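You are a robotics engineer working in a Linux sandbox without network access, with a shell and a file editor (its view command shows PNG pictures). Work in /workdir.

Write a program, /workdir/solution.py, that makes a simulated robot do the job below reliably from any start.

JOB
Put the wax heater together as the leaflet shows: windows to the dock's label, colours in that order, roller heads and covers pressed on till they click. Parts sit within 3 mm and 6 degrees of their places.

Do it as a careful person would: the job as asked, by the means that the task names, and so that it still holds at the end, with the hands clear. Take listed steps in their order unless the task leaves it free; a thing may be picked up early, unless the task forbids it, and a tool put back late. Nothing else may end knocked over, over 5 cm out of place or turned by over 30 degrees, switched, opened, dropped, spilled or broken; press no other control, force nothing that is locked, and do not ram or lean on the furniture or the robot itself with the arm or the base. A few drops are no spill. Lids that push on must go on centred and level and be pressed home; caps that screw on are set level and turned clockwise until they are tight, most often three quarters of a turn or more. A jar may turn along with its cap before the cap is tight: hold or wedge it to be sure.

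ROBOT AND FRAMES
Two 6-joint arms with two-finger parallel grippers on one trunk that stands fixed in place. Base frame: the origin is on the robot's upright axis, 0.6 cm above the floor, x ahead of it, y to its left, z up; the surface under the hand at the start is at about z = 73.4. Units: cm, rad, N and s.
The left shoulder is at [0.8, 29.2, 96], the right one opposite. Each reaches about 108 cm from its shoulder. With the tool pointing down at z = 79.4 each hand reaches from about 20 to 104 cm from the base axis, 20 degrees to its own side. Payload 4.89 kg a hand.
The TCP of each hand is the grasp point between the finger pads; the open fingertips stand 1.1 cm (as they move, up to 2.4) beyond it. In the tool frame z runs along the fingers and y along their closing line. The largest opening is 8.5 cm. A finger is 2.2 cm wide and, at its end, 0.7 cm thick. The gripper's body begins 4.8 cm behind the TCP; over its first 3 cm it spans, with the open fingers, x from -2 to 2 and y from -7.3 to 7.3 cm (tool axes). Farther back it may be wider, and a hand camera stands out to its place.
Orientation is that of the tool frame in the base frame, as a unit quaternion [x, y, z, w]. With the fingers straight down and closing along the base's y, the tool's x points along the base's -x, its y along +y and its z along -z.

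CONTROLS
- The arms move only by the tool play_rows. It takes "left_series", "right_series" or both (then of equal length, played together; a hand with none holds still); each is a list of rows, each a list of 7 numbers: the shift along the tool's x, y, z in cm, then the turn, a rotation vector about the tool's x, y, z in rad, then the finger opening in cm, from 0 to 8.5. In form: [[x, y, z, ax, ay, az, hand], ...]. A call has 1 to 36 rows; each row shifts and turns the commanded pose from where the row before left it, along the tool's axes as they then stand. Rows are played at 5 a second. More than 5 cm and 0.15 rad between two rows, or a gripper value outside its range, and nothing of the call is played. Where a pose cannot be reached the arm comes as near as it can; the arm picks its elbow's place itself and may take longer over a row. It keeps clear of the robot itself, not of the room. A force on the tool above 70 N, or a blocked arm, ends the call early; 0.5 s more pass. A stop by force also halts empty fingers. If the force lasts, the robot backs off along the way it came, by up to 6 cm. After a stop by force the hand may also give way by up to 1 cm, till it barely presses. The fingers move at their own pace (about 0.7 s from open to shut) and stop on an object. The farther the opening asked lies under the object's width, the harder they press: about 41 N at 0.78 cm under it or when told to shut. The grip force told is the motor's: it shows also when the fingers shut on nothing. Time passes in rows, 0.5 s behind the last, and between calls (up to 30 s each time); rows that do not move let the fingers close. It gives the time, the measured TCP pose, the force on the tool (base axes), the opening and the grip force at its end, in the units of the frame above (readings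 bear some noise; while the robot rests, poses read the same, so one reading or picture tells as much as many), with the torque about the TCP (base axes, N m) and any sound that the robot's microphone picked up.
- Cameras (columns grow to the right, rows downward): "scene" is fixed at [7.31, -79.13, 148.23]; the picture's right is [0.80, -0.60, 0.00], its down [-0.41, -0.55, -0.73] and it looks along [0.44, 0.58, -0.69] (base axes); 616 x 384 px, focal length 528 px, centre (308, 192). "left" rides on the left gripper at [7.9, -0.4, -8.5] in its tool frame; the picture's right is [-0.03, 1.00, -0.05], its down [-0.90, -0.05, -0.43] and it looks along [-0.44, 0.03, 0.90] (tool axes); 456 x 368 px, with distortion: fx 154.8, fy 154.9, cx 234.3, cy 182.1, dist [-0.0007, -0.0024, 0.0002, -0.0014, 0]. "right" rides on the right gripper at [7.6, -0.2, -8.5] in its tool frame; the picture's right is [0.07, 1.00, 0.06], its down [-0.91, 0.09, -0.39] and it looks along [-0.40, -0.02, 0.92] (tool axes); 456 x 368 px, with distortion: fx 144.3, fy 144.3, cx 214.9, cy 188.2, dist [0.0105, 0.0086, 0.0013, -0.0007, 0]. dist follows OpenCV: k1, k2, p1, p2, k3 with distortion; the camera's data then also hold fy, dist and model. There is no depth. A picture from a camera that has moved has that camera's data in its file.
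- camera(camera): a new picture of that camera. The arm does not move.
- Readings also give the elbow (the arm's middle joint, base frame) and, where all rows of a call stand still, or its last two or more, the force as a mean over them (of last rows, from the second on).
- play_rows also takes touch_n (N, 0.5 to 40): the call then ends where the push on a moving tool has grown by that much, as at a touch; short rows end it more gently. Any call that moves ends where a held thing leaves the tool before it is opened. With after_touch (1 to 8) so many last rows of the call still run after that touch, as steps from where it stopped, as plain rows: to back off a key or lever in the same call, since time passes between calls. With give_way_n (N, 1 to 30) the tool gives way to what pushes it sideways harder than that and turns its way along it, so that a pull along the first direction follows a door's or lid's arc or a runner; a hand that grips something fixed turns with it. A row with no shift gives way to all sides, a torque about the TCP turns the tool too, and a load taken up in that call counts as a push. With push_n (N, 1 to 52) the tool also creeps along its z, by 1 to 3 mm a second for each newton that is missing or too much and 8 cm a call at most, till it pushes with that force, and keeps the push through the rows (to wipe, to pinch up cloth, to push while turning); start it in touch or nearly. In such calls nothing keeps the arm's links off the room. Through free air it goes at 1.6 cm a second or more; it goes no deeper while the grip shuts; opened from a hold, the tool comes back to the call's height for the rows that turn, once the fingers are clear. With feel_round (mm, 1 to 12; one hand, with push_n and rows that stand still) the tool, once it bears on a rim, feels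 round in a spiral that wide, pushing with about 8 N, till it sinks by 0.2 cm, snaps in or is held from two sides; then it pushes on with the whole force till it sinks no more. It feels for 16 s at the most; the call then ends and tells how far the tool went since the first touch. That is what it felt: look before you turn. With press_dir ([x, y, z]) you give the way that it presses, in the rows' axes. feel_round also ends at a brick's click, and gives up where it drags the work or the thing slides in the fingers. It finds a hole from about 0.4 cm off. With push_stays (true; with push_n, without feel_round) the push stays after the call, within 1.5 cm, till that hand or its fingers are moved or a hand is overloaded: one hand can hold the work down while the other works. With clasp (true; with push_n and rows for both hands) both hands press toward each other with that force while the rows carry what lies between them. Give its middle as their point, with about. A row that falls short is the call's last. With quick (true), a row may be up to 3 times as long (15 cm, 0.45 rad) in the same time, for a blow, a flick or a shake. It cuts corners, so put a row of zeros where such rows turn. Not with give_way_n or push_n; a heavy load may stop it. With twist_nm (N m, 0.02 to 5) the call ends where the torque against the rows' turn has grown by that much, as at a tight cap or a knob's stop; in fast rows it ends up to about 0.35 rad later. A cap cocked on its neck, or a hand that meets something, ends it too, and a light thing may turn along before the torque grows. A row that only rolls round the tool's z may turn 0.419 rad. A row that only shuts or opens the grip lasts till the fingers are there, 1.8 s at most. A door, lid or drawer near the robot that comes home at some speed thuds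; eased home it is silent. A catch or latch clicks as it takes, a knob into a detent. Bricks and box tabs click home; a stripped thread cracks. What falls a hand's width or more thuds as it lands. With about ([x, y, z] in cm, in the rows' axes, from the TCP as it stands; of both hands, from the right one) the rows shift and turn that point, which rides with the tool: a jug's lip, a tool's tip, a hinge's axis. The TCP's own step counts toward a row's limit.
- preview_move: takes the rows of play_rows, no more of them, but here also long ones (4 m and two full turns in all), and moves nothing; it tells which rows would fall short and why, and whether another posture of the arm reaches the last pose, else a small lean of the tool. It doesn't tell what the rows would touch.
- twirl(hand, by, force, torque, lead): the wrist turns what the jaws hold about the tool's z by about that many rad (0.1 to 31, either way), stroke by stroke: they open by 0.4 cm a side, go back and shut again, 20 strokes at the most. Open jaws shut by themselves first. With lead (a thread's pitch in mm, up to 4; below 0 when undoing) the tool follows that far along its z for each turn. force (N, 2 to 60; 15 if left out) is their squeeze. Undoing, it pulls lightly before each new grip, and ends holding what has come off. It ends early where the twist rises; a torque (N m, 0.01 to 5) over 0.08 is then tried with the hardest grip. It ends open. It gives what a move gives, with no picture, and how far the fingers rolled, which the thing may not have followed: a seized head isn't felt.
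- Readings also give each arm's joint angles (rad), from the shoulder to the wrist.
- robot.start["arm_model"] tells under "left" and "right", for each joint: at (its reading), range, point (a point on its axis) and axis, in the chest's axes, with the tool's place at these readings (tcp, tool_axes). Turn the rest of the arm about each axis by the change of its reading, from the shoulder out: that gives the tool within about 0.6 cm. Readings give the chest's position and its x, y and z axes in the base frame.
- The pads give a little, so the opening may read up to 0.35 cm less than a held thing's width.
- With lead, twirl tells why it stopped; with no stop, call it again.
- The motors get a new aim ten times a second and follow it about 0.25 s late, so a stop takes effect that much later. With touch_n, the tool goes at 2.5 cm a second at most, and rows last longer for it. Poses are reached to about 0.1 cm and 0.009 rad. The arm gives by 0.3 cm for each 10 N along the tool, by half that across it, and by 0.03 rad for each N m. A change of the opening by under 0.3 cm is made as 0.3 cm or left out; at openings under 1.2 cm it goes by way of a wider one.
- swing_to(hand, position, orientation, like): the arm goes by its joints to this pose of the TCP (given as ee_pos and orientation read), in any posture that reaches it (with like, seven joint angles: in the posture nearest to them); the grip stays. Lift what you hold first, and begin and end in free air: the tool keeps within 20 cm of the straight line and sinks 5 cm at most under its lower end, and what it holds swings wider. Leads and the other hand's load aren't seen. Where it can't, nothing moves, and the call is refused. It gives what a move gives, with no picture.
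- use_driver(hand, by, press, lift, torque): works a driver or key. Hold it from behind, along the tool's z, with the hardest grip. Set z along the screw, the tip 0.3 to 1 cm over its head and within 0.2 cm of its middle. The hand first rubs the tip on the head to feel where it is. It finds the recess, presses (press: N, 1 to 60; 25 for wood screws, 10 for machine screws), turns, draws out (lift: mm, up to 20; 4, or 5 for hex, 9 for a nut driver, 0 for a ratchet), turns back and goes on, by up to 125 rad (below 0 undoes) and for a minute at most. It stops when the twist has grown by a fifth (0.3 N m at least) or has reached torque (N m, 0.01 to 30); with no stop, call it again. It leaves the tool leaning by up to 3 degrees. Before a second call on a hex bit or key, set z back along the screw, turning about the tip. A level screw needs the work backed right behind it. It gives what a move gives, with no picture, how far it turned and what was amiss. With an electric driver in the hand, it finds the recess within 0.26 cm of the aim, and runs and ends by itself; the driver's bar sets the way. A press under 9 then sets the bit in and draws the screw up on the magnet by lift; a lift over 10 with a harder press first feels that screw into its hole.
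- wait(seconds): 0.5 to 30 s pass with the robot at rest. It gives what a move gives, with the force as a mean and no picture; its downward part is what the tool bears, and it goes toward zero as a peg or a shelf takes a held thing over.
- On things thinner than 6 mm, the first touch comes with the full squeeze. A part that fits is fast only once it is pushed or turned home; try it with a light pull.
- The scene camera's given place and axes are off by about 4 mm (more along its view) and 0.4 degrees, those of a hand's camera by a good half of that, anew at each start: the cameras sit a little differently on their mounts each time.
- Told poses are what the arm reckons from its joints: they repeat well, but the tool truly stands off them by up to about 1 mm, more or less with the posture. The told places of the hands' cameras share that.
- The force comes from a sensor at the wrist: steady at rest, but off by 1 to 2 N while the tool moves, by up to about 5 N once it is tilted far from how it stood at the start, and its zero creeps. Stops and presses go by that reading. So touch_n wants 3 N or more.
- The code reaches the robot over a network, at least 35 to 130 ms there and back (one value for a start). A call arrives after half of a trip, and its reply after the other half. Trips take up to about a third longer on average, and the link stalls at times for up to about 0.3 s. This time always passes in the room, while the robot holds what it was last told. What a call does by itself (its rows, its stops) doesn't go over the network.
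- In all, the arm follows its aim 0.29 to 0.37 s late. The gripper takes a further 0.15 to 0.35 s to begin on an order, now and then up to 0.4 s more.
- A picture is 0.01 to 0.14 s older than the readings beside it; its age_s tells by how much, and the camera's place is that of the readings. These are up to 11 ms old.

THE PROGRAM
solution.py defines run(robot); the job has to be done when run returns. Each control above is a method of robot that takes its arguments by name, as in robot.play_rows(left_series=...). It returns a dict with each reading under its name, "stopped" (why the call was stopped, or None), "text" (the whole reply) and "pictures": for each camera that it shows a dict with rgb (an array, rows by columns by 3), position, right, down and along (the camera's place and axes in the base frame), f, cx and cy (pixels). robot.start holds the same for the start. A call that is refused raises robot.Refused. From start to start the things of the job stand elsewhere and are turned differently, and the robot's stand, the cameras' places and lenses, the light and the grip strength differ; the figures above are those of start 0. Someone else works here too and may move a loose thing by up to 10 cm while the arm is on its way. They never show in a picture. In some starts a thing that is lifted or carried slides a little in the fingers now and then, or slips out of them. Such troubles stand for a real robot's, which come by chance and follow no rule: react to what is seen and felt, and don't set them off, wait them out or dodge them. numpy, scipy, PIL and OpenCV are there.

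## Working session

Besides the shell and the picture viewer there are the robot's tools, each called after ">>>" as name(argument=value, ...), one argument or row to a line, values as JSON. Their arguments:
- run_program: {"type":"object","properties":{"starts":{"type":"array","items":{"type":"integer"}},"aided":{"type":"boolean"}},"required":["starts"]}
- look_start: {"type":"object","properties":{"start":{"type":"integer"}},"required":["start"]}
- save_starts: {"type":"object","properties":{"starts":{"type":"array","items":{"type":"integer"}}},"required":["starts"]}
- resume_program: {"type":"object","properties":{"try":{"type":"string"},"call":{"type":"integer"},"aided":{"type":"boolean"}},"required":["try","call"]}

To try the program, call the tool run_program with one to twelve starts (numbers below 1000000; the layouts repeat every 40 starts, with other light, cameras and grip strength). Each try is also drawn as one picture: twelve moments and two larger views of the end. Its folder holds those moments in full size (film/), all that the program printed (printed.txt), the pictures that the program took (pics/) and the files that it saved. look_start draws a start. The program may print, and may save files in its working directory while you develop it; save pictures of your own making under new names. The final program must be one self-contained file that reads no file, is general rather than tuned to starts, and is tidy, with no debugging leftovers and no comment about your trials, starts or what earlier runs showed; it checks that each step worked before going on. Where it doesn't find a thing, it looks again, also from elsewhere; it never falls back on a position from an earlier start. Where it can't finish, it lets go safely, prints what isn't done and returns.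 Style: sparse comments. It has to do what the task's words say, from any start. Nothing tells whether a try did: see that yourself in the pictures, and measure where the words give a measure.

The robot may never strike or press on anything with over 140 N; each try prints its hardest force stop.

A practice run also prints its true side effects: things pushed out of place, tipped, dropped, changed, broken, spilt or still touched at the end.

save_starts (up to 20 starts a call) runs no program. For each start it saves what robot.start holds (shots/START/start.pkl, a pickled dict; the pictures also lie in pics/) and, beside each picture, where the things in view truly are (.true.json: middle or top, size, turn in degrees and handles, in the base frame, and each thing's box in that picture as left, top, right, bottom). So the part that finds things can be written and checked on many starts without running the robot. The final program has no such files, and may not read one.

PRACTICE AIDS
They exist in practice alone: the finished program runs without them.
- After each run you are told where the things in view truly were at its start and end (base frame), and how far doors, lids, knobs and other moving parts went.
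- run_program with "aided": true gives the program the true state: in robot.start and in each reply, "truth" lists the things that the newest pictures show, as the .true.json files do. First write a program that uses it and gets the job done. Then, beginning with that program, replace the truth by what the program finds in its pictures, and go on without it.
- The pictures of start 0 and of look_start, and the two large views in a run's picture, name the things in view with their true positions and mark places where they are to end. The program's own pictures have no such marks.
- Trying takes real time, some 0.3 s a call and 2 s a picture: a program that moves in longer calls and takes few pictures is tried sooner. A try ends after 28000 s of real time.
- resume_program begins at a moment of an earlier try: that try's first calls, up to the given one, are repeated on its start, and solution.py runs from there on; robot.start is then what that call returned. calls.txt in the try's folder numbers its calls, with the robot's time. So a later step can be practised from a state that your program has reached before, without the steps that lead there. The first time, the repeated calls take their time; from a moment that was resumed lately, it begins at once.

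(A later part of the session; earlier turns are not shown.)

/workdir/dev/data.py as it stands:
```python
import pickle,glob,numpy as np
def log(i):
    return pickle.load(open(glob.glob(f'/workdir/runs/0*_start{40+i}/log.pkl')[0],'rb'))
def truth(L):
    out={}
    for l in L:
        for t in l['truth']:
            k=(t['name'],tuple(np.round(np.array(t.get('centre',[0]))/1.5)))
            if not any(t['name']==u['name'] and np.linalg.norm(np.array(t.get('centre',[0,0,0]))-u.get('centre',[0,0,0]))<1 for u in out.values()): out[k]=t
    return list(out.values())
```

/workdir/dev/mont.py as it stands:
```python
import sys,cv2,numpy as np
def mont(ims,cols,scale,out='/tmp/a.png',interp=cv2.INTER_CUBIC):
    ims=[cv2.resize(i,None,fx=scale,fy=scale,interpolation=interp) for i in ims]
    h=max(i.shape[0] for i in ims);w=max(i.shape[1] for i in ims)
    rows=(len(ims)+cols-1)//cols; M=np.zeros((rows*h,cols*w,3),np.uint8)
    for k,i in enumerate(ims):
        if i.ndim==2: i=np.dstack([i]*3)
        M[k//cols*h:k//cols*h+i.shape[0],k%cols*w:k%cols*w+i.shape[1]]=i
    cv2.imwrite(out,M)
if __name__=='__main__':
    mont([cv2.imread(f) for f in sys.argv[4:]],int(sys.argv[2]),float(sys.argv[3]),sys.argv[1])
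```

```bash
cd /workdir && cat src/g_plan.py; cat dev/wrap.py dev/build.py dev/lib.py
```

```text
# ---------------------------------------------------------------- planning

class Grasp:
    """The tool's pose in a part's frame: closing along one of its axes, leaning about that axis."""

    def __init__(self, kind, axis, degrees, flip, height, depth):
        closing = np.eye(3)[axis]
        z = spin(closing, degrees)[:3, :3] @ -(Y if axis == 2 else Z)
        self.axis, self.width = axis, float(kind.size[axis])
        tip = height * Z + depth * z
        axes = np.column_stack([cross(flip * closing, z), flip * closing, z])
        self.pose = pose_of(axes, tip - fingertip(self.width) * z)
        pad = tip + grid((-1, 1.1), (-3.65, 0), 0, 0.2)[..., [0, 2, 1]].reshape(-1, 3) @ axes.T
        touching = pad[(abs(pad - place(kind.body)) < np.diag(kind.body)[:3] - 0.1).all(1)]
        self.area = 0.04 * len(touching)
        self.centre = touching.sum(0) / max(len(touching), 1)
        self.cost = 3 / min(self.area + 0.01, 4.5) + 0.6 * norm(self.centre[:2]) + (0.3, 0, 1.5)[axis]


@functools.cache
def grasps(kind):
    heights = {HEAD: (-0.2, 0.05), COVER: (0, 0.8, 1.5), HEATER: (-3.6, 0, 3.7)}.get(kind, (-4, 0, 3.8, 4.05))
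    options = itertools.product(range(3), np.arange(0, 360, 7.5), (-1, 1), heights, (1.1, 0.7, 0.3, -0.1, -0.5))
    found = (Grasp(kind, *option) for option in options if kind.size[option[0]] < 7)
    return [grasp for grasp in found if grasp.area > 1.8]


class Part:
    def __init__(self, kind, pose):
        self.kind, self.pose, self.slot = kind, pose, None

    @property
    def box(self):
        return self.pose @ (self.kind.box if self.slot is None else self.kind.body)


class Transfer:
    """How one arm takes a part from its pose to a goal."""

    def __init__(self, cost, arm, grasp, goal, before, after):
        self.cost, self.arm, self.grasp, self.goal = cost, arm, grasp, goal
        self.before, self.after = before, after


def approach(arm, tool, width, obstacles, slacks, rise):
    """Cost and opening for coming straight down to a grasp, or None. Table and board come first."""
    stretch = max(arm.stretch(tool), arm.stretch(shift(z=rise) @ tool))
    if not np.isfinite(stretch) or arm.clearance(tool, width, obstacles) < 0.28:
        return None
    options = []
    for slack in slacks:
        if arm.clearance(tool, width + slack, obstacles[:2]) > 0.28:
            room = min(arm.clearance(tool, width + slack, obstacles[2:]), slack / 2)
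            options.append((room, width + slack))
    room, opening = max(options, default=(0, 0))
    for height in (1.5, 3.5, 6, 9, 13):
        if room < 0.25:
            return None
        if np.isfinite(arm.stretch(shift(z=height) @ tool)):
            room = min(room, arm.clearance(shift(z=height) @ tool, opening, obstacles[2:]))
    return (0.4 / room + 0.1 * max(stretch - 74, 0), opening) if room >= 0.25 else None


def transfers(arms, kind, pose, goals, obstacles, rise, limit=np.inf, enough=0.0):
    """Yields ways to bring a part to one of the goals, cheapest first."""
    rough = []
    for grasp in grasps(kind):
        picking = -pose[2, :3] @ grasp.pose[:3, 2]
        for goal in goals if picking > 0.42 else ():
            placing = -goal[2, :3] @ grasp.pose[:3, 2]
            if placing > 0.2 and min(pose[2, :3] @ grasp.centre, goal[2, :3] @ grasp.centre) > -0.3:
                leaning = np.arccos(min(picking, 1)) ** 2 + np.arccos(min(placing, 1)) ** 3
                rough.append((grasp.cost + leaning, len(rough), grasp, goal))
    ready, picks = [], {}
    for cost, _, grasp, goal in sorted(rough):
        while ready and ready[0].cost < cost + 1.5 + enough:
            yield ready.pop(0)
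        if cost > limit:
            break
        for arm in arms:
            if (arm, grasp) not in picks:
                clear = gaps(grasp.pose @ arm.gripper(grasp.width)[6:], kind.box).min() > 0.3
                picks[arm, grasp] = clear and approach(arm, pose @ grasp.pose, grasp.width, obstacles,
                                                       (2.0, 1.4, 0.9), 9)
            pick = picks[arm, grasp]
            put = pick and approach(arm, goal @ grasp.pose, grasp.width, obstacles, (1.4, 0.7), rise)
            if put:
                rolling = abs(arm.roll(pose @ grasp.pose) - arm.roll(goal @ grasp.pose))
                ready.append(Transfer(cost + pick[0] + put[0] + 0.05 * rolling, arm, grasp, goal, pick[1], put[1]))
                ready.sort(key=lambda transfer: transfer.cost)
    yield from ready


class Bench:
    """What is known of the things on the table."""

    def __init__(self, arms, dock, leaflet):
        self.arms, self.dock, self.parts = arms, dock, []
        towel, other_job = span((-53, -22), (16, 40), (TABLE, 7)), span((64, 120), (-25, 60), (TABLE, 27))
        self.fixed = [*dock @ FIXTURES, leaflet, dock @ towel, dock @ other_job, *TRUNK]

    def loose(self, kind=None):
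        return [part for part in self.parts if part.slot is None and kind in (None, part.kind)]

    def others(self, part=None):
        return [other.box for other in self.parts if other is not part]

    def obstacles(self, part=None):
        return np.array([*self.fixed, *self.others(part)])

    def seats(self, kind, slot):
        seat = self.dock @ shift(SLOTS[slot], 0, kind.home)
        return [seat] if kind is HEATER else [seat, seat @ spin(Z, 180)]

    def later(self, part):
        """The obstacles there will be when the part's turn has come."""
        stacks = [self.dock @ span((x - 2.8, x + 2.8), (-1.7, 1.7), (0, part.kind.mouth + 0.6)) for x in SLOTS]
        staying = [other.box for other in self.loose() if other is not part and other.kind.step >= part.kind.step]
        return np.array([*self.fixed, *stacks, *staying])

    def to_seat(self, part, slot, pose=None, **options):
        return transfers(self.arms, part.kind, part.pose if pose is None else pose, self.seats(part.kind, slot),
                         self.obstacles(part), part.kind.depth + 2, **options)

    def free_spots(self, part):
        """Level places with the most room around them, as x and y in the dock's frame."""
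        things = inv(self.dock) @ self.obstacles(part)[2:]
        near, spots = place(inv(self.dock) @ part.pose)[:2], []
        for x, y in itertools.product([-42, -38, *range(-24, 19, 3), 38, 42, 46], np.arange(-16, 7, 2.0)):
            room = gaps(box((1, 1, 20), (x, y, 9)), things).min()
            if room > 4.5:
                spots.append((0.04 * np.hypot(x, 2 * (y + 14)) + 0.03 * norm(near - (x, y)) - 0.5 * min(room, 9), x, y))
        chosen = []
        for _, x, y in sorted(spots):
            if all(np.hypot(x - u, y - v) > 9 for u, v in chosen):
                chosen.append((x, y))
        return chosen[:6]

    def rests(self, part):
        lying = [spin(X, 90 * (1 if part.pose[2, 1] > 0 else -1))]
        return [np.eye(4)] + lying if part.kind.size[2] > 7 else lying + [np.eye(4)]

    def free_poses(self, part, rest, spots):
        height, things = abs(rest[2, :3]) @ part.kind.size / 2, self.obstacles(part)[2:]
        poses = [self.dock @ shift(x, y, ground(x, y) + height) @ spin(Z, degrees) @ rest
                 for x, y in spots for degrees in (0, 40, -40, 90, -90, 180)]
        return [pose for pose in poses if gaps(pose @ part.kind.box, things).min() > 1.5]

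    def to_free_spot(self, part, slot):
        """Yields ways to set a part down where it can well be taken to its seat."""
        spots = self.free_spots(part)
        for limit, rest, some in itertools.product((3.8, np.inf, None), self.rests(part), (spots[:2], spots[2:])):
            goals = self.free_poses(part, rest, some)
            if limit:
                goals = [goal for goal in goals if next(self.to_seat(part, slot, goal, limit=limit, enough=9), None)]
            yield from transfers(self.arms, part.kind, part.pose, goals, self.obstacles(part), 6, enough=0.5)

    def can_take(self, part):
        return any(transfers(self.arms, part.kind, part.pose, [part.pose], self.obstacles(part), 6, enough=9))

    def gets_shut_in(self, part):
        """Whether the stacks on the dock will leave too little room to take this part."""
        obstacles = self.later(part)
        if gaps(part.box, self.dock @ DOCK_BODY).min() > 8:
            return False
        for grasp in sorted(grasps(part.kind), key=lambda grasp: grasp.cost):
            tool = part.pose @ grasp.pose
            if grasp.axis < 2 and grasp.area > 2.5 and tilt(tool) < 0.8:
                for arm in self.arms:
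                    way = approach(arm, tool, grasp.width, obstacles, (1.4,), 9)
                    if way and way[0] < 0.9:
                        return False
        return True


import pickle, time, traceback
np.set_printoptions(precision=2, suppress=True, linewidth=170)
LOG = []; OUT = []; T0 = time.time()
TN = {'heater': 'cartridge heater', 'roller head': 'roller head', 'cover': 'dust cover', **{k.name: k.name.replace(' ', ' wax ') for k in CARTRIDGES}}
class Spy:
    def __init__(s, r): s.r = r; s.start = s.last = r.start; s.Refused = r.Refused; s.n = 0
    def play_rows(s, **k):
        s.n += 1; s.last = s.r.play_rows(**k)
        LOG.append(dict(tag='rows', n=s.n, args=k, state={a: b for a, b in s.last.items() if a not in ('pictures', 'truth')}))
        h = [l for l in s.last['text'].splitlines() if 'heard' in l and 'snap' not in l]
        if h: note('HEARD', h)
        return s.last
    def camera(s, camera):
        s.n += 1; r = s.r.camera(camera=camera)
        LOG.append(dict(tag='pic', n=s.n, cam=camera, pic=r['pictures'][camera], truth=r.get('truth') or [], state={a: b for a, b in s.last.items() if a not in ('pictures', 'truth', 'text', 'arm_model')}))
        return r
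    def __getattr__(s, a): s.n += 1; return getattr(s.r, a)
def true_near(name, pose):
    T = [t for t in [l for l in LOG if l['tag'] == 'pic'][-1]['truth'] if t['name'] == TN[name]]
    return min(T, key=lambda t: norm(place(pose) - t['centre'])) if T else None
def aid(part):
    t = true_near(part.kind.name, part.pose)
    if t and part.kind is COVER and AID:
        z = (spin(Z, t['yaw']) @ spin(X, t['tilt']))[:3, 2]
        q = max(range(4), key=lambda q: (part.pose @ spin(Y, 90 * q))[:3, 2] @ z)
        if q: note('AIDED', q); part.pose = part.pose @ spin(Y, 90 * q)
def note(tag, *a, **k):
    LOG.append(dict(tag=tag, n=SPY.n, a=[x if isinstance(x, (str, int, float, list, np.ndarray)) else str(x) for x in a], **k)); e = ''
    if 'pose' in k:
        t = true_near(a[0], k['pose']); P = k['pose']
        if t: e = f" | true-est {np.array(t['centre']) - place(P)} yaw {(t['yaw'] - np.degrees(np.arctan2(P[1, 0], P[0, 0])) + 90) % 180 - 90:.1f} tilt {t['tilt']}/{np.degrees(np.arccos(np.clip(P[2, 2], -1, 1))):.0f}"
    OUT.append(f"{SPY.n} {tag} {' '.join(map(str, a))}{e}".replace('np.float64', '')); open('notes.txt', 'w').write('\n'.join(OUT) + '\n')
KINDS = {k.name: k for k in (HEATER, HEAD, COVER, *CARTRIDGES)}
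def keep(job):
    note('state', len(job.todo), dock=job.bench.dock, fixed=job.bench.fixed, cameras={h: dict(vars(c)) for h, c in job.rig.cameras.items()}, asked=dict(job.rig.asked),
         parts=[(p.kind.name, p.pose, p.slot) for p in job.bench.parts], todo=[(k.name, s) for k, s in job.todo], active=job.active and job.active.hand)
def restore(job):
    S = SAVED
    if not S: return False
    job.bench = Bench(job.arms, S['dock'], None); job.bench.fixed = S['fixed']; job.rig.asked = S['asked']
    for h, c in S['cameras'].items(): vars(job.rig.cameras[h]).update(c)
    for k, P, s in S['parts']: job.bench.parts.append(Part(KINDS[k], P)); job.bench.parts[-1].slot = s
    job.todo = [(KINDS[k], s) for k, s in S['todo']]; job.active = S['active'] and job.arms[HANDS.index(S['active'])]
    note('dock', dock=S['dock'], cameras=S['cameras'])
    return True
real_run = run
def run(robot):
    global SPY
    SPY = Spy(robot)
    if SAVED: SPY.start = SPY.last = SPY.wait(seconds=.5)
    try: real_run(SPY)
    except Exception: note('CRASH', traceback.format_exc()); print(traceback.format_exc()[-600:])
    pickle.dump(LOG, open('log.pkl', 'wb'))
    print('clock', SPY.last['clock'], 'real', round(time.time() - T0), 'cpu', round(time.process_time()), *[o[:70] for o in OUT if o.split()[1].isupper()][:6], sep=' ')
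# python3 dev/build.py [aid|final] [exp=FILE] [from=RUN:CALL]
import glob,sys,pickle,base64
s=''.join(open(f).read() for f in sorted(glob.glob('/workdir/src/*.py')))
o=dict(a.split('=') for a in sys.argv if '=' in a)
if 'final' in sys.argv: s=''.join(l for l in s.splitlines(True) if not l.rstrip().endswith('# DEV'))
else:
    s+=open('/workdir/dev/wrap.py').read()+f"AID = {'aid' in sys.argv}\nSAVED = None\n"
    if 'from' in o:
        r,c=o['from'].split(':');L=pickle.load(open(f'/workdir/runs/{r}/log.pkl','rb'))
        st=[l for l in L if l['tag'] in('dock','state') and l['n']<=int(c)][-1];print('state from call',st['n'])
        s+=f"import base64\nSAVED = pickle.loads(base64.b64decode({base64.b64encode(pickle.dumps(st))!r}))\n"
    if 'exp' in o: s+=open(o['exp']).read()
open('/workdir/solution.py','w').write(s);compile(s,'solution.py','exec');print(len(s.splitlines()),'lines')
import glob,sys,time,warnings
sys.path.insert(0,'/workdir/dev')
for f in sorted(glob.glob('/workdir/src/*.py')): exec(compile(open(f).read(),f,'exec'))
from data import *
from mont import mont
np.set_printoptions(precision=2,suppress=True,linewidth=170)
def tool_of(st,h): return pose_of(Rotation.from_quat(st[h+'_orientation']).as_matrix(),st[h+'_ee_pos'])
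def views_of(L):
    C={};V=[]
    for l in L:
        h=l['cam']
        if h=='scene':continue
        if h not in C:C[h]=Camera(l['pic'])
        V.append(View(C[h],l['pic'],tool_of(l['state'],h),l['state'][h+'_opening']));V[-1].tag=l['tag']
    return V
TR=pickle.load(open('/workdir/data/truth40.pkl','rb'))
def true_dock(i):
    d=[t for t in TR[i] if t['name']=='heater dock'][0];return shift(*d['centre'])@spin(Z,d['yaw'])@shift(z=-1.8)
def diff(A,B):
    E=inv(A)@B;return np.r_[place(E),np.degrees(turn_vector(E))]
CAL=pickle.load(open('/workdir/data/cal40.pkl','rb'))
def load(i):
    V=views_of(log(i))
    for c,m in zip(dict.fromkeys(v.camera for v in V),CAL[i][1]): c.mount=m.copy()
    learn_colours(CAL[i][0],V);return V,CAL[i][0]
def true_pose(t):
    P=shift(*t['centre'])@spin(Z,t['yaw'])@spin(X,t['tilt'])
    return P
warnings.simplefilter('ignore')
NAMES={HEATER:'cartridge heater',HEAD:'roller head',COVER:'dust cover',**{k:k.name.replace(' ',' wax ') for k in CARTRIDGES}}
def pmap(f,a):
    import multiprocessing as mp
    cv2.setNumThreads(0)
    with mp.get_context('fork').Pool(2) as p: return p.map(f,a,1)
KIND={k.name:k for k in NAMES}
def crop(v,k,pose,size=220,label='',lines=True,gain=1.3,extra=None):
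    c=v.project(apply(pose@k.box,CUBE));m=(c.min(0)+c.max(0))/2;r=max(np.ptp(c,axis=0))/2*1.25+4;s=size/2/r
    im=cv2.warpAffine((v.raw[...,::-1]*gain).clip(0,255).astype('u1'),np.array([[s,0,size/2-s*m[0]],[0,s,size/2-s*m[1]]]),(size,size),flags=cv2.INTER_CUBIC)
    for P,col in((extra,(0,255,0)),(pose,(0,0,255))):
      if lines and P is not None:
        p,a,_,w=k.shape.edges(apply(inv(P),v.eye),P[2,:3])
        for e,f in zip(v.project(apply(P,p-.25*a)),v.project(apply(P,p+.25*a))): cv2.line(im,*[tuple((16*((q-m)*s+size/2)).astype(int).tolist()) for q in(e,f)],col,1,cv2.LINE_AA,4)
    cv2.putText(im,str(label),(2,12),0,.42,(0,255,255));return im
def runlog(r): return pickle.load(open(f'/workdir/runs/{r}/log.pkl','rb'))
def arms_of(L):
    P=[l for l in L if l['tag']=='pic'][:2]
    return [Arm(l['cam'],apply(inv(tool_of(l['state'],l['cam'])),np.array(l['pic']['position']))) for l in P]
def bench_at(L,n):
    S=[l for l in L if l['tag']=='state' and l['n']<=n][-1]
    B=Bench(arms_of(L),S['dock'],None);B.fixed=S['fixed']
    for k,P,s in S['parts']: B.parts.append(Part(KIND[k],P));B.parts[-1].slot=s
    B.todo=[(KIND[k],s) for k,s in S['todo']];return B
def views_at(L,a,b):
    C={}
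    for l in [l for l in L if l['tag']=='pic'][:2]: C[l['cam']]=Camera(l['pic'])
    for h,c in [l for l in L if l['tag']=='dock'][0]['cameras'].items(): vars(C[h]).update(c)
    V=[]
    for l in L:
        if l['tag']=='pic' and a<=l['n']<=b and l['cam']!='scene':
            h=l['cam'];V.append(View(C[h],l['pic'],tool_of(l['state'],h),l['state'][h+'_opening']));V[-1].n=l['n'];V[-1].truth=l['truth'];V[-1].hand=h
    return V
```

```bash
cd /workdir && cat src/h_job.py
```

```text
# ---------------------------------------------------------------- the job

WHOLE_TABLE = ((-51, 58), (-27, 16))
ORDER = (1, 0, 2)
STEPS = [[(HEATER, slot) for slot in ORDER], [(CARTRIDGES[slot], slot) for slot in ORDER],
         [(HEAD, slot) for slot in ORDER], [(COVER, slot) for slot in ORDER]]
SHOWN = 0.3
MISHAPS = 3


class Job:
    def __init__(self, robot):
        self.rig = Rig(robot)
        self.arms = self.rig.arms
        self.bench = self.active = self.held = self.hold = None
        self.todo = [task for step in STEPS for task in step]

    # moving about

    def surroundings(self, arm, held=None):
        """Obstacles on the way, with a layer over the table for whatever may have been moved."""
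        other = self.arms[1 - self.arms.index(arm)]
        tall = held is None and any(kind.step < 2 for kind, _ in self.todo)
        layer = self.bench.dock @ span((-52, 60), (-26, 30), (TABLE, 11.2 if tall else 3.5))
        return np.array([*self.bench.obstacles(held), layer,
                         *other.park @ other.gripper(OPEN), *other.links(other.park)])

    def pose(self, arm):
        return self.rig.tool(arm.hand)

    def go(self, arm, goal):
        """Move one arm to a pose, with the other one parked; tells whether there was a way."""
        opening = max(self.rig.asked[arm.hand], round(self.rig.opening(arm.hand), 1))
        load = self.hold @ self.held.kind.box if self.held else None
        way = arm.route(self.pose(arm), goal, opening, self.surroundings(arm, self.held), load)
        if way is None:
            return False
        if self.active not in (None, arm):
            self.park()
        self.active = arm
        self.rig.follow(arm, way)
        return True

    def park(self):
        if self.active and not self.go(self.active, self.active.park):
            raise Trouble('no free way to park an arm')
        self.active = None

    def lift(self, arm, height):
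        self.rig.follow(arm, [shift(z=height) @ self.pose(arm)])

    # looking

    def find_dock(self):
        views, dock = [], None
        for arm in self.arms:
            self.rig.follow(arm, [shift(z=max(112 - self.pose(arm)[2, 3], 0)) @ self.pose(arm), arm.park])
        for x, y, lean in ((60, 16, 12), (75, 10, 20), (45, 20, 0)):
            for arm in self.arms:
                self.rig.follow(arm, [shift(x, arm.sign * y, 112) @ spin(Y, 180 - lean)])
                views.append(self.rig.look(arm.hand))
                self.rig.follow(arm, [arm.park])
            dock = spot_dock(views)
            if dock is not None:
                break
        else:
            raise Trouble('the dock was not found')
        dock = calibrate(dock, views)
        learn_colours(dock, views)
        self.bench = Bench(self.arms, dock, leaflet_box(dock, views))
        views += self.sweep(0, calibrating=True)
        dock = calibrate(dock, views)
        learn_colours(dock, views)
        self.bench = Bench(self.arms, dock, leaflet_box(dock, views))
        note('dock', dock=dock, cameras={h: vars(c) for h, c in self.rig.cameras.items()})  # DEV
        return views

    def sweep(self, round_, calibrating=False):
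        """Pictures of the whole table, each half by the nearer hand."""
        views, aside = [], (0, 4, -4)[round_ % 3]
        stands = [(x + aside, y + aside, 31, 0, -5) for x, y in ((41, -20), (41, 4), (24, 4), (24, -20), (7, -20), (7, 4))]
        if calibrating:
            stands += [(0, -13, 23, 0, 20), (3, 0, 25, 75, 0), (-3, 0, 25, -75, 0)]
        for arm in sorted(self.arms, key=lambda arm: arm is not self.active):
            self.rig.asked[arm.hand] = OPEN
            for x, y, z, yaw, lean in stands:
                for back in range(0, 25, 2):
                    tool = (self.bench.dock @ shift(-arm.sign * x, y - back * (1 if y > -15 else -1), z)
                            @ spin(Z, 90 - arm.sign * yaw) @ spin(Y, 180 - lean - (0 if yaw or y < -15 else 2.5 * back))
                            @ shift(*-arm.eye))
                    if arm.clearance(tool, OPEN, self.surroundings(arm)) > 1 and self.go(arm, tool):
                        views.append(self.rig.look(arm.hand))
                        break
        return views

    def survey(self, views=None):
        """Find all loose parts anew, looking again from elsewhere while some are missing."""
        bench = self.bench
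        views = views or self.sweep(0)
        for round_ in (1, 2):
            bench.parts = [part for part in bench.parts if part.slot is not None]
            for kind in (HEATER, *CARTRIDGES, HEAD, COVER):
                count = sum(task[0] is kind for task in self.todo)
                fits = search(kind, bench.dock, views, bench.others(), WHOLE_TABLE, count) if count else []
                bench.parts += [Part(kind, fit.pose) for fit in fits if fit.share > SHOWN]
                note('survey', kind.name, [round(f.share, 2) for f in fits], poses=[f.pose for f in fits])  # DEV
            if len(bench.loose()) == len(self.todo) or round_ == 2:
                return
            views = views + self.sweep(round_)

    def look_at(self, target, bearing, near):
        """A close, slanting picture of a point from one side, or None."""
        options = []
        for arm, far, rise, aside, roll in itertools.product(
                self.arms, (0, 4, 9), (50, 62), (0, -18, 18), range(0, 360, 30)):
            sight = -apply(spin(Z, bearing) @ spin(Y, -rise), X)
            aim = turn(turn_between(-Z, sight)) @ spin(Y, 180) @ spin(Z, roll) @ spin(X, aside) @ spin(Y, 11)
            tool = shift(*target - (near + far) * sight) @ aim @ shift(*-arm.eye)
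            if tilt(tool) < 0.95 and np.isfinite(arm.stretch(tool)):
                cost = arm.length(self.pose(arm), tool) + 3 * far + (rise - 50) + 15 * (arm is not self.active)
                options.append((cost, len(options), arm, tool))
        around = {arm: self.surroundings(arm) for arm in self.arms}
        roomy = ((arm, tool) for _, _, arm, tool in sorted(options) if arm.clearance(tool, OPEN, around[arm]) > 2.1)
        for arm, tool in itertools.islice(roomy, 5):
            self.rig.asked[arm.hand] = OPEN
            if self.go(arm, tool):
                return self.rig.look(arm.hand)
        return None

    def inspect(self, part):
        """Look at a part from close by to get its exact pose; tells whether it is there."""
        kind, bench = part.kind, self.bench
        level = part.pose[:3, abs(part.pose[2, :3]).argmin()]
        bearing = np.degrees(np.arctan2(level[1], level[0])) + 45
        views = []
        for quarter in range(4):
            view = self.look_at(place(part.pose), bearing + 90 * quarter, 15 + 0.7 * kind.size[2])
            views += [view] if view else []
        if len(views) < 2:
            return False
        fit, margin = examine(kind, part.pose, bench.dock, views, bench.others(part))
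        note('inspect', kind.name, len(views), round(fit.share, 2), round(margin, 2), before=part.pose, pose=fit.pose, others=bench.others(part))  # DEV
        part.pose = fit.pose
        aid(part)  # DEV
        return fit.share > SHOWN

    # handling

    def take(self, part, transfer):
        """Grip a part; tells whether there was a way to it."""
        arm, grasp, rig = transfer.arm, transfer.grasp, self.rig
        tool = part.pose @ grasp.pose
        pads = apply(tool @ arm.gripper(transfer.before)[0], CUBE)
        rise = apply(part.box, CUBE)[:, 2].max() - pads[:, 2].min() + 1.5
        hover = shift(z=part.kind.depth + 2) @ transfer.goal @ grasp.pose
        if not arm.route(tool, hover, grasp.width, self.surroundings(arm, part), inv(grasp.pose) @ part.kind.box):
            return False
        rig.asked[arm.hand] = transfer.before
        if not self.go(arm, shift(z=rise) @ tool):
            return False
        view = rig.look(arm.hand)
        share, _ = support(part.kind.shape, part.pose, [view], [*self.bench.dock @ SCREENS, *self.bench.others(part)])
        note('hover', part.kind.name, round(share, 2), arm.hand, 'xyz'[grasp.axis], round(np.degrees(tilt(tool))), round(np.degrees(tilt(hover))), round(grasp.area, 1), pose=part.pose, others=self.bench.others(part))  # DEV
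        if share < 0.15:
            raise Trouble('the part is no longer where it was')
        if rig.probe(arm.hand, tool, 7) and self.pose(arm)[2, 3] > tool[2, 3] + 0.25:
            raise Trouble('the fingers met something')
        if abs(rig.grip(arm.hand, 0) - grasp.width) > 0.4:
            rig.grip(arm.hand, transfer.before)
            raise Trouble('the grip missed')
        self.held, self.hold = part, inv(self.pose(arm)) @ part.pose
        self.hold[:3, :3], self.hold[1, 3] = grasp.pose[:3, :3].T, 0
        rig.look(arm.hand)  # DEV
        note('gripped', part.kind.name, rig.opening(arm.hand), pose=self.pose(arm) @ self.hold)  # DEV
        return True

    def bring(self, goal, height):
        """Carry the held part to this height above a goal; gives the tool's pose at the goal."""
        arm = self.active
        if not self.go(arm, shift(z=height) @ goal @ inv(self.hold)):
            raise Trouble('no free way for the part')
        self.rig.look(arm.hand)
        note('carried', self.held.kind.name, self.rig.opening(arm.hand), pose=self.pose(arm) @ self.hold)  # DEV
        if self.rig.opening(arm.hand) < 1:
            raise Trouble('the part slipped out')
        return goal @ inv(self.hold)

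    def let_go(self, goal, opening):
        arm, part = self.active, self.held
        self.rig.grip(arm.hand, opening)
        part.pose, self.held = goal, None
        self.lift(arm, 4.5)
        self.rig.look(arm.hand)  # DEV
        note('released', part.kind.name, pose=part.pose)  # DEV

    def set_down(self, goal, opening):
        target = self.bring(goal, 1.5)
        self.rig.probe(self.active.hand, shift(z=-0.4) @ target, 4, 0.15)
        self.let_go(goal, opening)

    def seat(self, goal, opening):
        """Lower the held part into its seat and press it home."""
        part, kind, rig, hand = self.held, self.held.kind, self.rig, self.active.hand
        target = self.bring(goal, kind.depth + 1.2)
        rig.clicked = False

        def left():
            return rig.tool(hand)[2, 3] - target[2, 3]

        def tell(what):  # DEV
            note('  ' + what, place(inv(self.bench.dock) @ rig.tool(hand) @ self.hold) - place(inv(self.bench.dock) @ goal), rig.state[hand + '_ft_force'], rig.clicked, (rig.state['stopped'] or '')[:17])  # DEV
        tell('over')  # DEV
        rig.probe(hand, shift(z=kind.depth - 0.6) @ target, 4, 0.15)
        tell('mouth')  # DEV
        if left() > kind.depth - 0.3:
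            rig.press(hand, 15, feel_round=4)
            tell('feel')  # DEV
        if left() > kind.depth - 0.3 and kind is not HEAD:
            raise Trouble(f'the {kind.name} does not enter its seat')
        if left() > 1:
            rig.probe(hand, shift(z=-left() - 0.1) @ rig.tool(hand), 35 if kind.step == 1 else 12, 0.3)
            tell('lower')  # DEV
        for force in ((12, 30), (25, 40, 52), (30, 45, 52), (25, 38, 50))[kind.step]:
            if not rig.clicked:
                rig.press(hand, force)
                tell('press')  # DEV
            if kind.step < 2 and left() < 0.15:
                break
        home = rig.clicked or (kind.step < 2 and abs(left()) < 0.25)
        self.let_go(goal, opening)
        if not home:
            self.press_home(part)

    def press_home(self, part):
        """Press on a seated part with the shut fingers, and check its height by touch."""
        arm, rig, kind = self.active, self.rig, part.kind
        top = shift(z=kind.size[2] / 2) @ part.pose
        tools = (top @ spin(Z, yaw) @ spin(X, lean) @ spin(Y, 180) @ shift(z=-fingertip(0) - abs(lean) / 80)
                 for lean in (0, 10, -10, 20, -20) for yaw in (0, 180))
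        rig.asked[arm.hand] = 0
        for tool in tools:
            if arm.clearance(tool, 0, self.bench.obstacles(part)) > 0.3 and self.go(arm, shift(z=3) @ tool):
                rig.probe(arm.hand, shift(z=-0.6) @ tool, 5, 0.2)
                for force in (25, 40, 52)[:3 if kind.step else 1]:
                    if not rig.clicked:
                        rig.press(arm.hand, force)
                height = self.pose(arm)[2, 3] - tool[2, 3]
                note('PRESSED', kind.name, round(height, 2), rig.clicked)  # DEV
                self.lift(arm, 3)
                if rig.clicked or abs(height) < 0.35:
                    return
                break
        raise Trouble(f'the {kind.name} is not home')

    def carry(self, part, ways, put):
        """Take a part by the first of the ways that the arm can go, and put it there."""
        for transfer in itertools.islice(ways, 12):
            if self.take(part, transfer):
                put(transfer.goal, transfer.after)
                return True
        return False

    def put_aside(self):
        """Set the held part down in the open."""
        arm, part = self.active, self.held
        width, obstacles = round(self.rig.opening(arm.hand), 1), self.bench.obstacles(part)
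        goals = [goal for rest in self.bench.rests(part) for goal in self.bench.free_poses(part, rest, self.bench.free_spots(part))]
        for goal in sorted(goals, key=lambda goal: round(tilt(goal @ inv(self.hold)), 1)):
            way = approach(arm, goal @ inv(self.hold), width, obstacles, (1.4, 0.7), 6)
            if way and self.go(arm, shift(z=1.5) @ goal @ inv(self.hold)):
                return self.set_down(goal, way[1])
        self.set_down(part.pose, width + 0.9)

    def get_clear(self):
        """After a mishap, bring the hand up and empty it."""
        arm = self.active
        if arm:
            if self.rig.opening(arm.hand) < 1:
                self.held = None
            if self.held:
                self.put_aside()

    def make_room(self, part, slot):
        """Set a part down in the open, or else the neighbour that is in the way."""
        bench = self.bench
        if bench.can_take(part) and self.carry(part, bench.to_free_spot(part, slot), self.set_down):
            return
        for other in sorted(bench.loose(), key=lambda other: gaps(other.box, part.box).min())[:4]:
            if other is not part and bench.can_take(other) and self.inspect(other):
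                if self.carry(other, bench.to_free_spot(other, slot), self.set_down):
                    return
        raise Trouble('there is no room to take the ' + part.kind.name)

    def choose(self, tasks):
        """The task and the part that are easiest to do now."""
        options = []
        for kind, slot in dict(reversed(tasks)).items():
            for part in self.bench.loose(kind):
                transfer = next(self.bench.to_seat(part, slot, enough=0.5), None)
                cost = transfer.cost + (transfer.arm is not self.active) if transfer else 99 - self.bench.can_take(part)
                options.append((cost, len(options), part, slot))
        if not options:
            raise Trouble('no part for this step is in sight')
        return min(options)[2:]

    def advance(self, tasks):
        part, slot = self.choose(tasks)
        if not self.inspect(part):
            raise Trouble('the ' + part.kind.name + ' is no longer where it was')
        if self.carry(part, self.bench.to_seat(part, slot), self.seat):
            part.slot = slot
            self.todo.remove((part.kind, slot))
        else:
            self.make_room(part, slot)

    def clear_the_dock(self):
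        """Move away the parts that could no longer be taken once the stacks stand."""
        for _ in range(6):
            part = next(filter(self.bench.gets_shut_in, self.bench.loose()), None)
            if part is None or not self.inspect(part):
                return
            if self.bench.gets_shut_in(part):
                self.make_room(part, 1)

    def work(self):
        if not restore(self):  # DEV
            pass  # DEV
        mishaps, fresh = 0, self.bench is None
        if fresh:
            self.survey(self.find_dock())
        for _ in range(50):
            if not self.todo or mishaps > MISHAPS:
                break
            keep(self)  # DEV
            try:
                if fresh:
                    fresh = False
                    self.clear_the_dock()
                self.advance([task for task in self.todo if task[0].step == self.todo[0][0].step])
            except Trouble as trouble:
                note('TROUBLE', trouble)  # DEV
                mishaps += 1
                self.get_clear()
                self.survey()
        self.park()


def run(robot):
    job = Job(robot)
    try:
        job.work()
    except Trouble as trouble:
        print('Stopped:', trouble)
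    for kind, slot in job.todo:
        print(f'Not done: {kind.name} in slot {slot + 1}')
```

```bash
cd /workdir && cp /tmp/c2.py /tmp/c4.py /tmp/h1.py /tmp/c1.py /tmp/c3.py dev/ 2>/dev/null; cat /tmp/c2.py /tmp/c4.py /tmp/h1.py dev/covers.py dev/t_hold.py dev/t_plan.py dev/data.py
```

```text
import sys;sys.path.insert(0,'dev')
from covers import *
def panes(pose,view,dock,boxes):
    corners=view.project(apply(pose@COVER.box,CUBE))
    eye=apply(inv(pose),view.eye);half=COVER.size/2
    sight=unit(eye);a=unit(cross(sight,X+.3*Y));b=cross(sight,a)
    pts=grid((-4.4,4.4),(-4.4,4.4),0,.16).reshape(-1,3)@np.array([a,b,sight]);n=int(len(pts)**.5+.5)
    ray=pts-eye;enter,leave=(-np.sign(ray)*half-eye)/ray,(np.sign(ray)*half-eye)/ray
    W=apply(pose,pts);e=apply(inv(dock),view.eye);r=apply(inv(dock),W)-e
    top=e-r*e[2]/r[:,2:];low=e-r*(e[2]-TABLE)/r[:,2:]
    board=(abs(top[:,0])<30)&(abs(top[:,1]+4.5)<16.5);mat=~board&~((abs(low[:,0])<30)&(abs(low[:,1]+4.5)<16.5))&(abs(low[:,0])<50)&(low[:,1]>-23.5)
    i=np.arange(len(pts));f1=enter.argmax(1);f2=leave.argmin(1)
    lab=(f1+3*(ray[i,f1]<0))+6*(f2+3*(ray[i,f2]>0))+36*mat
    ok=(enter.max(1)<leave.min(1))&(board|mat)&view.sees(apply(dock,top+.1*Z),boxes)
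    lab=np.where(ok,lab,99).astype('u1').reshape(n,n);k=np.ones((3,3));lab=np.where(cv2.erode(lab,k)==cv2.dilate(lab,k),lab,99).ravel()
    val=sample(view.rgb/view.camera.board.astype('f4'),view.project(W));out=[]
    for l in np.unique(lab):
        m=lab==l
        if l<99 and m.sum()>8:
            v=np.log(val[m]);out.append([l%6,l//6%6,l//36,m.sum(),np.percentile(v[:,1],30),np.median(v[:,0]-v[:,1]),np.median(v[:,2]-v[:,1]),*(view.camera.mat/view.camera.board if l//36 else np.ones(3))])
    return np.array(out)
D=[]
for d in cases('cover'):
    if d['share']>.3 and norm(place(d['pose'])-d['truth']['centre'])<.5:
        P=right_way(d);D.append((d['run'],d['n'],P,[panes(P,v,d['dock'],[*d['dock']@SCREENS,*d['dock']@np.array(STOPS),*d['others']]) for v in mk(d)]))
def sv(i):
    V,dock=load(i);out=[]
    for t in TR[i]:
        if t['name']=='dust cover':
            P=true_pose(t);others=[true_pose(o)@box(o['size']) for o in TR[i] if o is not t and o['name'] in NAMES.values()];near=nearest_views(V,P,8)
            f=Fit(COVER,P,dock,near,others);out.append((f's{i}',t['tilt'],f.pose,[panes(f.pose,v,dock,[*dock@SCREENS,*dock@np.array(STOPS),*others]) for v in near]))
    return out
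D+=sum(pmap(sv,range(40)),[])
pickle.dump(D,open('/tmp/panes.pkl','wb'));print(len(D))
import sys;sys.path.insert(0,'dev')
from lib import *
from scipy.optimize import minimize
np.set_printoptions(precision=3)
D=pickle.load(open('/tmp/panes.pkl','rb'))
N=np.vstack([-np.eye(3),np.eye(3)])
def resid(p,P,R,open_):
    T,Eu,Es,Ef=p.reshape(4,3);c=R[:,7:10]
    for f,s in ((R[:,1].astype(int),-1),(R[:,0].astype(int),1)):
        l=np.maximum(s*N[f]@P[2,:3],0)[:,None]
        c=np.where((f==open_)[:,None],c,T*c+Es+l*((Eu if s>0 else Ef)-Es))
    c=np.log(np.maximum(c,.02));return R[:,4:7]-np.c_[c[:,1],c[:,0]-c[:,1],c[:,2]-c[:,1]]
def score(p,S,P,Rs,mode):
    out=np.zeros(4)
    for R in Rs:
        if len(R)<2: continue
        w=np.minimum(R[:,3]/60,1)**.5;W=np.minimum(w[:,None],w)*(R[:,2,None]==R[:,2])
        tw=[(abs(N[R[:,k].astype(int)]@P[2,:3])>.7) for k in (0,1)]
        if mode==1: W=W*((R[:,0,None]==R[:,0])|(R[:,1,None]==R[:,1]))
        if mode==2: W=W*((R[:,0,None]==R[:,0])|(R[:,1,None]==R[:,1]))*(1+2*((tw[0][:,None]==tw[0])&(tw[1][:,None]==tw[1])))
        for i,o in enumerate((2,0,3,5)):
            e=resid(p,P,R,o)/S;out[i]+=(W[...,None]/(1+(e[:,None]-e)**2)).sum()/2
    return out
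pc=np.array([.54,.527,.578,.683,.67,.687,.227,.231,.221,.502,.501,.462]);ps=np.array([.534,.494,.574,.802,.823,.794,.335,.369,.329,.64,.675,.61])
simple=np.r_[[.55]*3,np.outer([.72,.28,.58],[1,.97,1.03]).ravel()]
for name,p in (('mid',(pc+ps)/2),('simple',simple)):
  for mode in (0,1,2):
    for S in ((.1,9,9),(.2,9,9),(.15,9,.02),(.2,9,.04),(.2,.03,.04)):
        M=np.array([score(p,np.array(S),P,Rs,mode) for _,_,P,Rs in D]);m=M[:,0]-M[:,1:].max(1)
        print(name,mode,S,(m[:49]>0).sum(),(m[49:]>0).sum(),np.percentile(m[:49],[5,20,50]).round(1),np.percentile(m[49:],[5,20,50]).round(1),[f'{D[i][0][-3:]}:{D[i][1]}:{m[i]:.1f}' for i in np.nonzero(m<=0)[0]] if S==(.2,9,.04) else '')
import sys,copy;sys.path.insert(0,'dev')
from t_hold import *
def tones(view): return np.log(view.rgb+8)
def outline(shape,con):
    s=copy.copy(shape);s.feature=tones;s.contrast=con
    def shade(eye,up,points):
        ray = (points - eye + 1e-9)[:, None]
        enter = (s.middles - eye - np.sign(ray) * s.halves) / ray
        leave = (s.middles - eye + np.sign(ray) * s.halves) / ray
        depth = np.where(enter.max(2) < leave.min(2), enter.max(2), np.inf)
        each, solid = np.arange(len(points)), depth.argmin(1)
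        face = enter[each, solid].argmax(1)
        return np.isfinite(depth.min(1))*(1+face*(s.tones[solid]==1)+3*solid)*1.
    s.shade=shade;return s
H_=holds()
for con in (.15,.4):
  E={}
  for d in H_:
    k=KIND[d['kind']];V=mk(d);H=d['hold'];F=[];S=[];sh=outline(k.shape,con)
    for v in V:
        v.clear[:]=1
        R=v.tool[:3,:3];fr=np.array([np.r_[.3*R[:,0],0,0,0],np.r_[.3*R[:,2],0,0,0],np.r_[0,0,0,.02*R[:,1]],np.r_[.05*R[:,1],0,0,0]])
        st=[(0,0)]+([(r*np.sin(a),r*np.cos(a)) for r in (.4,.8,1.2) for a in (-.9,-.3,.3,.9)] if F else [])
        Ps=[refine(sh,v.tool@shift(x,0,z)@H,[v],(),fr,(.3,.2,.15)) for x,z in st];sc=np.array([support(sh,P,[v],())[0] for P in Ps])
        i=(sc-.05*np.hypot(*np.transpose(st))-.05*(np.arange(len(st))>0)).argmax()
        F.append(inv(v.tool)@Ps[i]);S.append((support(sh,v.tool@H,[v],())[0],sc[i]))
    tr=[apply(inv(v.tool),np.array(t['centre']))-place(H) for v,t in zip(V,d['truth'])]
    e=[np.r_[(place(f)-place(H))[[0,2]],np.degrees(turn_vector(f@inv(H)))[1]] for f in F]
    if norm(tr[1]-tr[0])>.17: print(d['run'],d['n'],d['kind'],'true',tr[1]-tr[0],d['truth'][1]['tilt'],'est',e[0],e[1],np.array(S).ravel())
    else: E.setdefault(d['kind'][-6:],[]).append(np.r_[e[0],e[1],e[1]-e[0],np.ravel(S)])
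  for k,e in E.items(): print(k,len(e),'\n mean',np.mean(e,0),'\n std ',np.std(e,0))
# collects close views of covers from all aided runs -> data/covers/*.pkl
import sys,os;sys.path.insert(0,'/workdir/dev')
from lib import *
os.makedirs('/workdir/data/insp',exist_ok=True)
def collect():
    for f in sorted(glob.glob('/workdir/runs/*/notes.txt')):
        r=f.split('/')[-2];o=f'/workdir/data/insp/{r}.pkl'
        if os.path.exists(o) or ' inspect ' not in open(f).read() or not os.path.exists(f.replace('notes.txt','log.pkl')): continue
        L=runlog(r);out=[];dock=[l for l in L if l['tag']=='dock'][0]['dock']
        for l in L:
            if l['tag']=='inspect':
                V=views_at(L,l['n']-30,l['n'])[-l['a'][1]:]
                T=[t for v in V for t in v.truth if t['name']==NAMES[KIND[l['a'][0]]]]
                t=min(T,key=lambda t:norm(place(l['pose'])-t['centre'])) if T else None
                out.append(dict(run=r,n=l['n'],kind=l['a'][0],pose=l['pose'],before=l['before'],others=l['others'],dock=dock,truth=t,share=l['a'][2],margin=l['a'][3],
                                views=[(vars(v.camera),v.tool,v.raw,v.told,np.packbits(v.clear)) for v in V]))
        pickle.dump(out,open(o,'wb'))
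def mk(d):
    V=[]
    for c,tool,raw,told,clear in d['views']:
        v=View.__new__(View);v.camera=Camera.__new__(Camera);vars(v.camera).update(c);v.tool,v.raw,v.told,v.maps=tool,raw,told,{};v.clear=np.unpackbits(clear)[:raw.shape[0]*raw.shape[1]].reshape(raw.shape[:2]);V.append(v)
    return V
def cases(kind=None):
    collect()
    return [d for f in sorted(glob.glob('/workdir/data/insp/*.pkl')) for d in pickle.load(open(f,'rb')) if kind in (None,d['kind'])]
def right_way(d):
    t=d['truth'];z=(spin(Z,t['yaw'])@spin(X,t['tilt']))[:3,2]
    return max((d['pose']@spin(Y,90*q) for q in range(4)),key=lambda P:P[:3,2]@z)
import sys,os;sys.path.insert(0,'/workdir/dev')
from covers import *
os.makedirs('/workdir/data/hold',exist_ok=True)
def holds():
    for f in sorted(glob.glob('/workdir/runs/*/notes.txt')):
        r=f.split('/')[-2];o=f'/workdir/data/hold/{r}.pkl'
        if os.path.exists(o) or ' carried ' not in open(f).read() or not os.path.exists(f.replace('notes.txt','log.pkl')): continue
        L=runlog(r);out=[];g=None
        for l in L:
            if l['tag']=='gripped': g=l
            if l['tag']=='carried' and g:
                V=views_at(L,g['n']-3,g['n'])[-1:]+views_at(L,l['n']-3,l['n'])[-1:]
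                T=[min([t for t in v.truth if t['name']==NAMES[KIND[l['a'][0]]]],key=lambda t:norm(place(x['pose'])-t['centre']),default=None) for v,x in zip(V,(g,l))]
                if all(T): out.append(dict(run=r,n=l['n'],kind=l['a'][0],hold=inv(V[0].tool)@g['pose'],truth=T,views=[(vars(v.camera),v.tool,v.raw,v.told,np.packbits(v.clear)) for v in V]))
        pickle.dump(out,open(o,'wb'))
    return [d for f in sorted(glob.glob('/workdir/data/hold/*.pkl')) for d in pickle.load(open(f,'rb'))]
import os;os.environ['OPENBLAS_NUM_THREADS']='1'
exec(open('/workdir/dev/lib.py').read())
R=pickle.load(open('/workdir/data/R.pkl','rb'))
def bench(i):
    d=true_dock(i);lf=[t for t in TR[i] if 'leaflet' in t['name']][0]
    arms=[Arm(h,np.array([8,0,-8.4])) for h in HANDS]
    B=Bench(arms,d,true_pose(lf)@pose_of([[24,0,0],[0,10,6],[0,0,14.5]],(0,5,1.25)))
    for k in NAMES:
        for t in TR[i]:
            if t['name']==NAMES[k]:
                P=true_pose(t)
                if t['tilt'] and (k.step<2 or t['tilt']!=90):
                    Q=min([r[9] for r in R if r[0]==i and r[1]==k.name],key=lambda p:norm(place(p)-place(P)))
                    if k.step<2:P=Q
                    elif k is COVER:P=Q@pose_of((inv(Q)@P)[:3,:3].round(),0)
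                B.parts.append(Part(k,P))
    return B
def one(i):
    B=bench(i);d=B.dock
    out=f'{i}:';t0=time.time()
    for p in B.loose():
        if B.gets_shut_in(p):
            t=next(B.to_free_spot(p,1),None);out+=' pre%s[%d,%d]'%(p.kind.name[0],*place(inv(d)@p.pose)[:2])+('xyz'[t.grasp.axis] if t else 'FAIL')
            if t:p.pose=t.goal
    for step in range(4):
        for slot in (1,0,2):
            k=(HEATER,CARTRIDGES[slot],HEAD,COVER)[step]
            o=[(next(B.to_seat(p,slot),None),p) for p in B.loose(k)];ok=[a for a in o if a[0]]
            if not ok:
                p=o[0][1];t=None if os.environ.get("NOVIA") else next(B.to_free_spot(p,slot),None);out+=' [%d,%d]'%tuple(place(inv(d)@p.pose)[:2])
                if t: p.pose=t.goal;out+='via'+'xyz'[t.grasp.axis];ok=[(next(B.to_seat(p,slot),None),p)]
            t,p=min(ok,key=lambda a:a[0].cost) if ok and ok[0][0] else (None,p)
            out+=' '+(f"{t.arm.hand[0]}{'xyz'[t.grasp.axis]}{np.degrees(tilt(p.pose@t.grasp.pose)):.0f}/{np.degrees(tilt(t.goal@t.grasp.pose)):.0f}" if t else 'FAIL')
            p.slot=slot;p.pose=B.seats(k,slot)[0]
        out+=' |'
    return out+' %.0fs'%(time.time()-t0)
t0=time.time();[grasps(k) for k in NAMES];print(time.time()-t0,[len(grasps(k)) for k in NAMES])
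print('\n'.join(pmap(one,[int(a) for a in sys.argv[1:]] or range(40))).replace('y0/0',''))
import pickle,glob,numpy as np
def log(i):
    return pickle.load(open(glob.glob(f'/workdir/runs/0*_start{40+i}/log.pkl')[0],'rb'))
def truth(L):
    out={}
    for l in L:
        for t in l['truth']:
            k=(t['name'],tuple(np.round(np.array(t.get('centre',[0]))/1.5)))
            if not any(t['name']==u['name'] and np.linalg.norm(np.array(t.get('centre',[0,0,0]))-u.get('centre',[0,0,0]))<1 for u in out.values()): out[k]=t
    return list(out.values())
```

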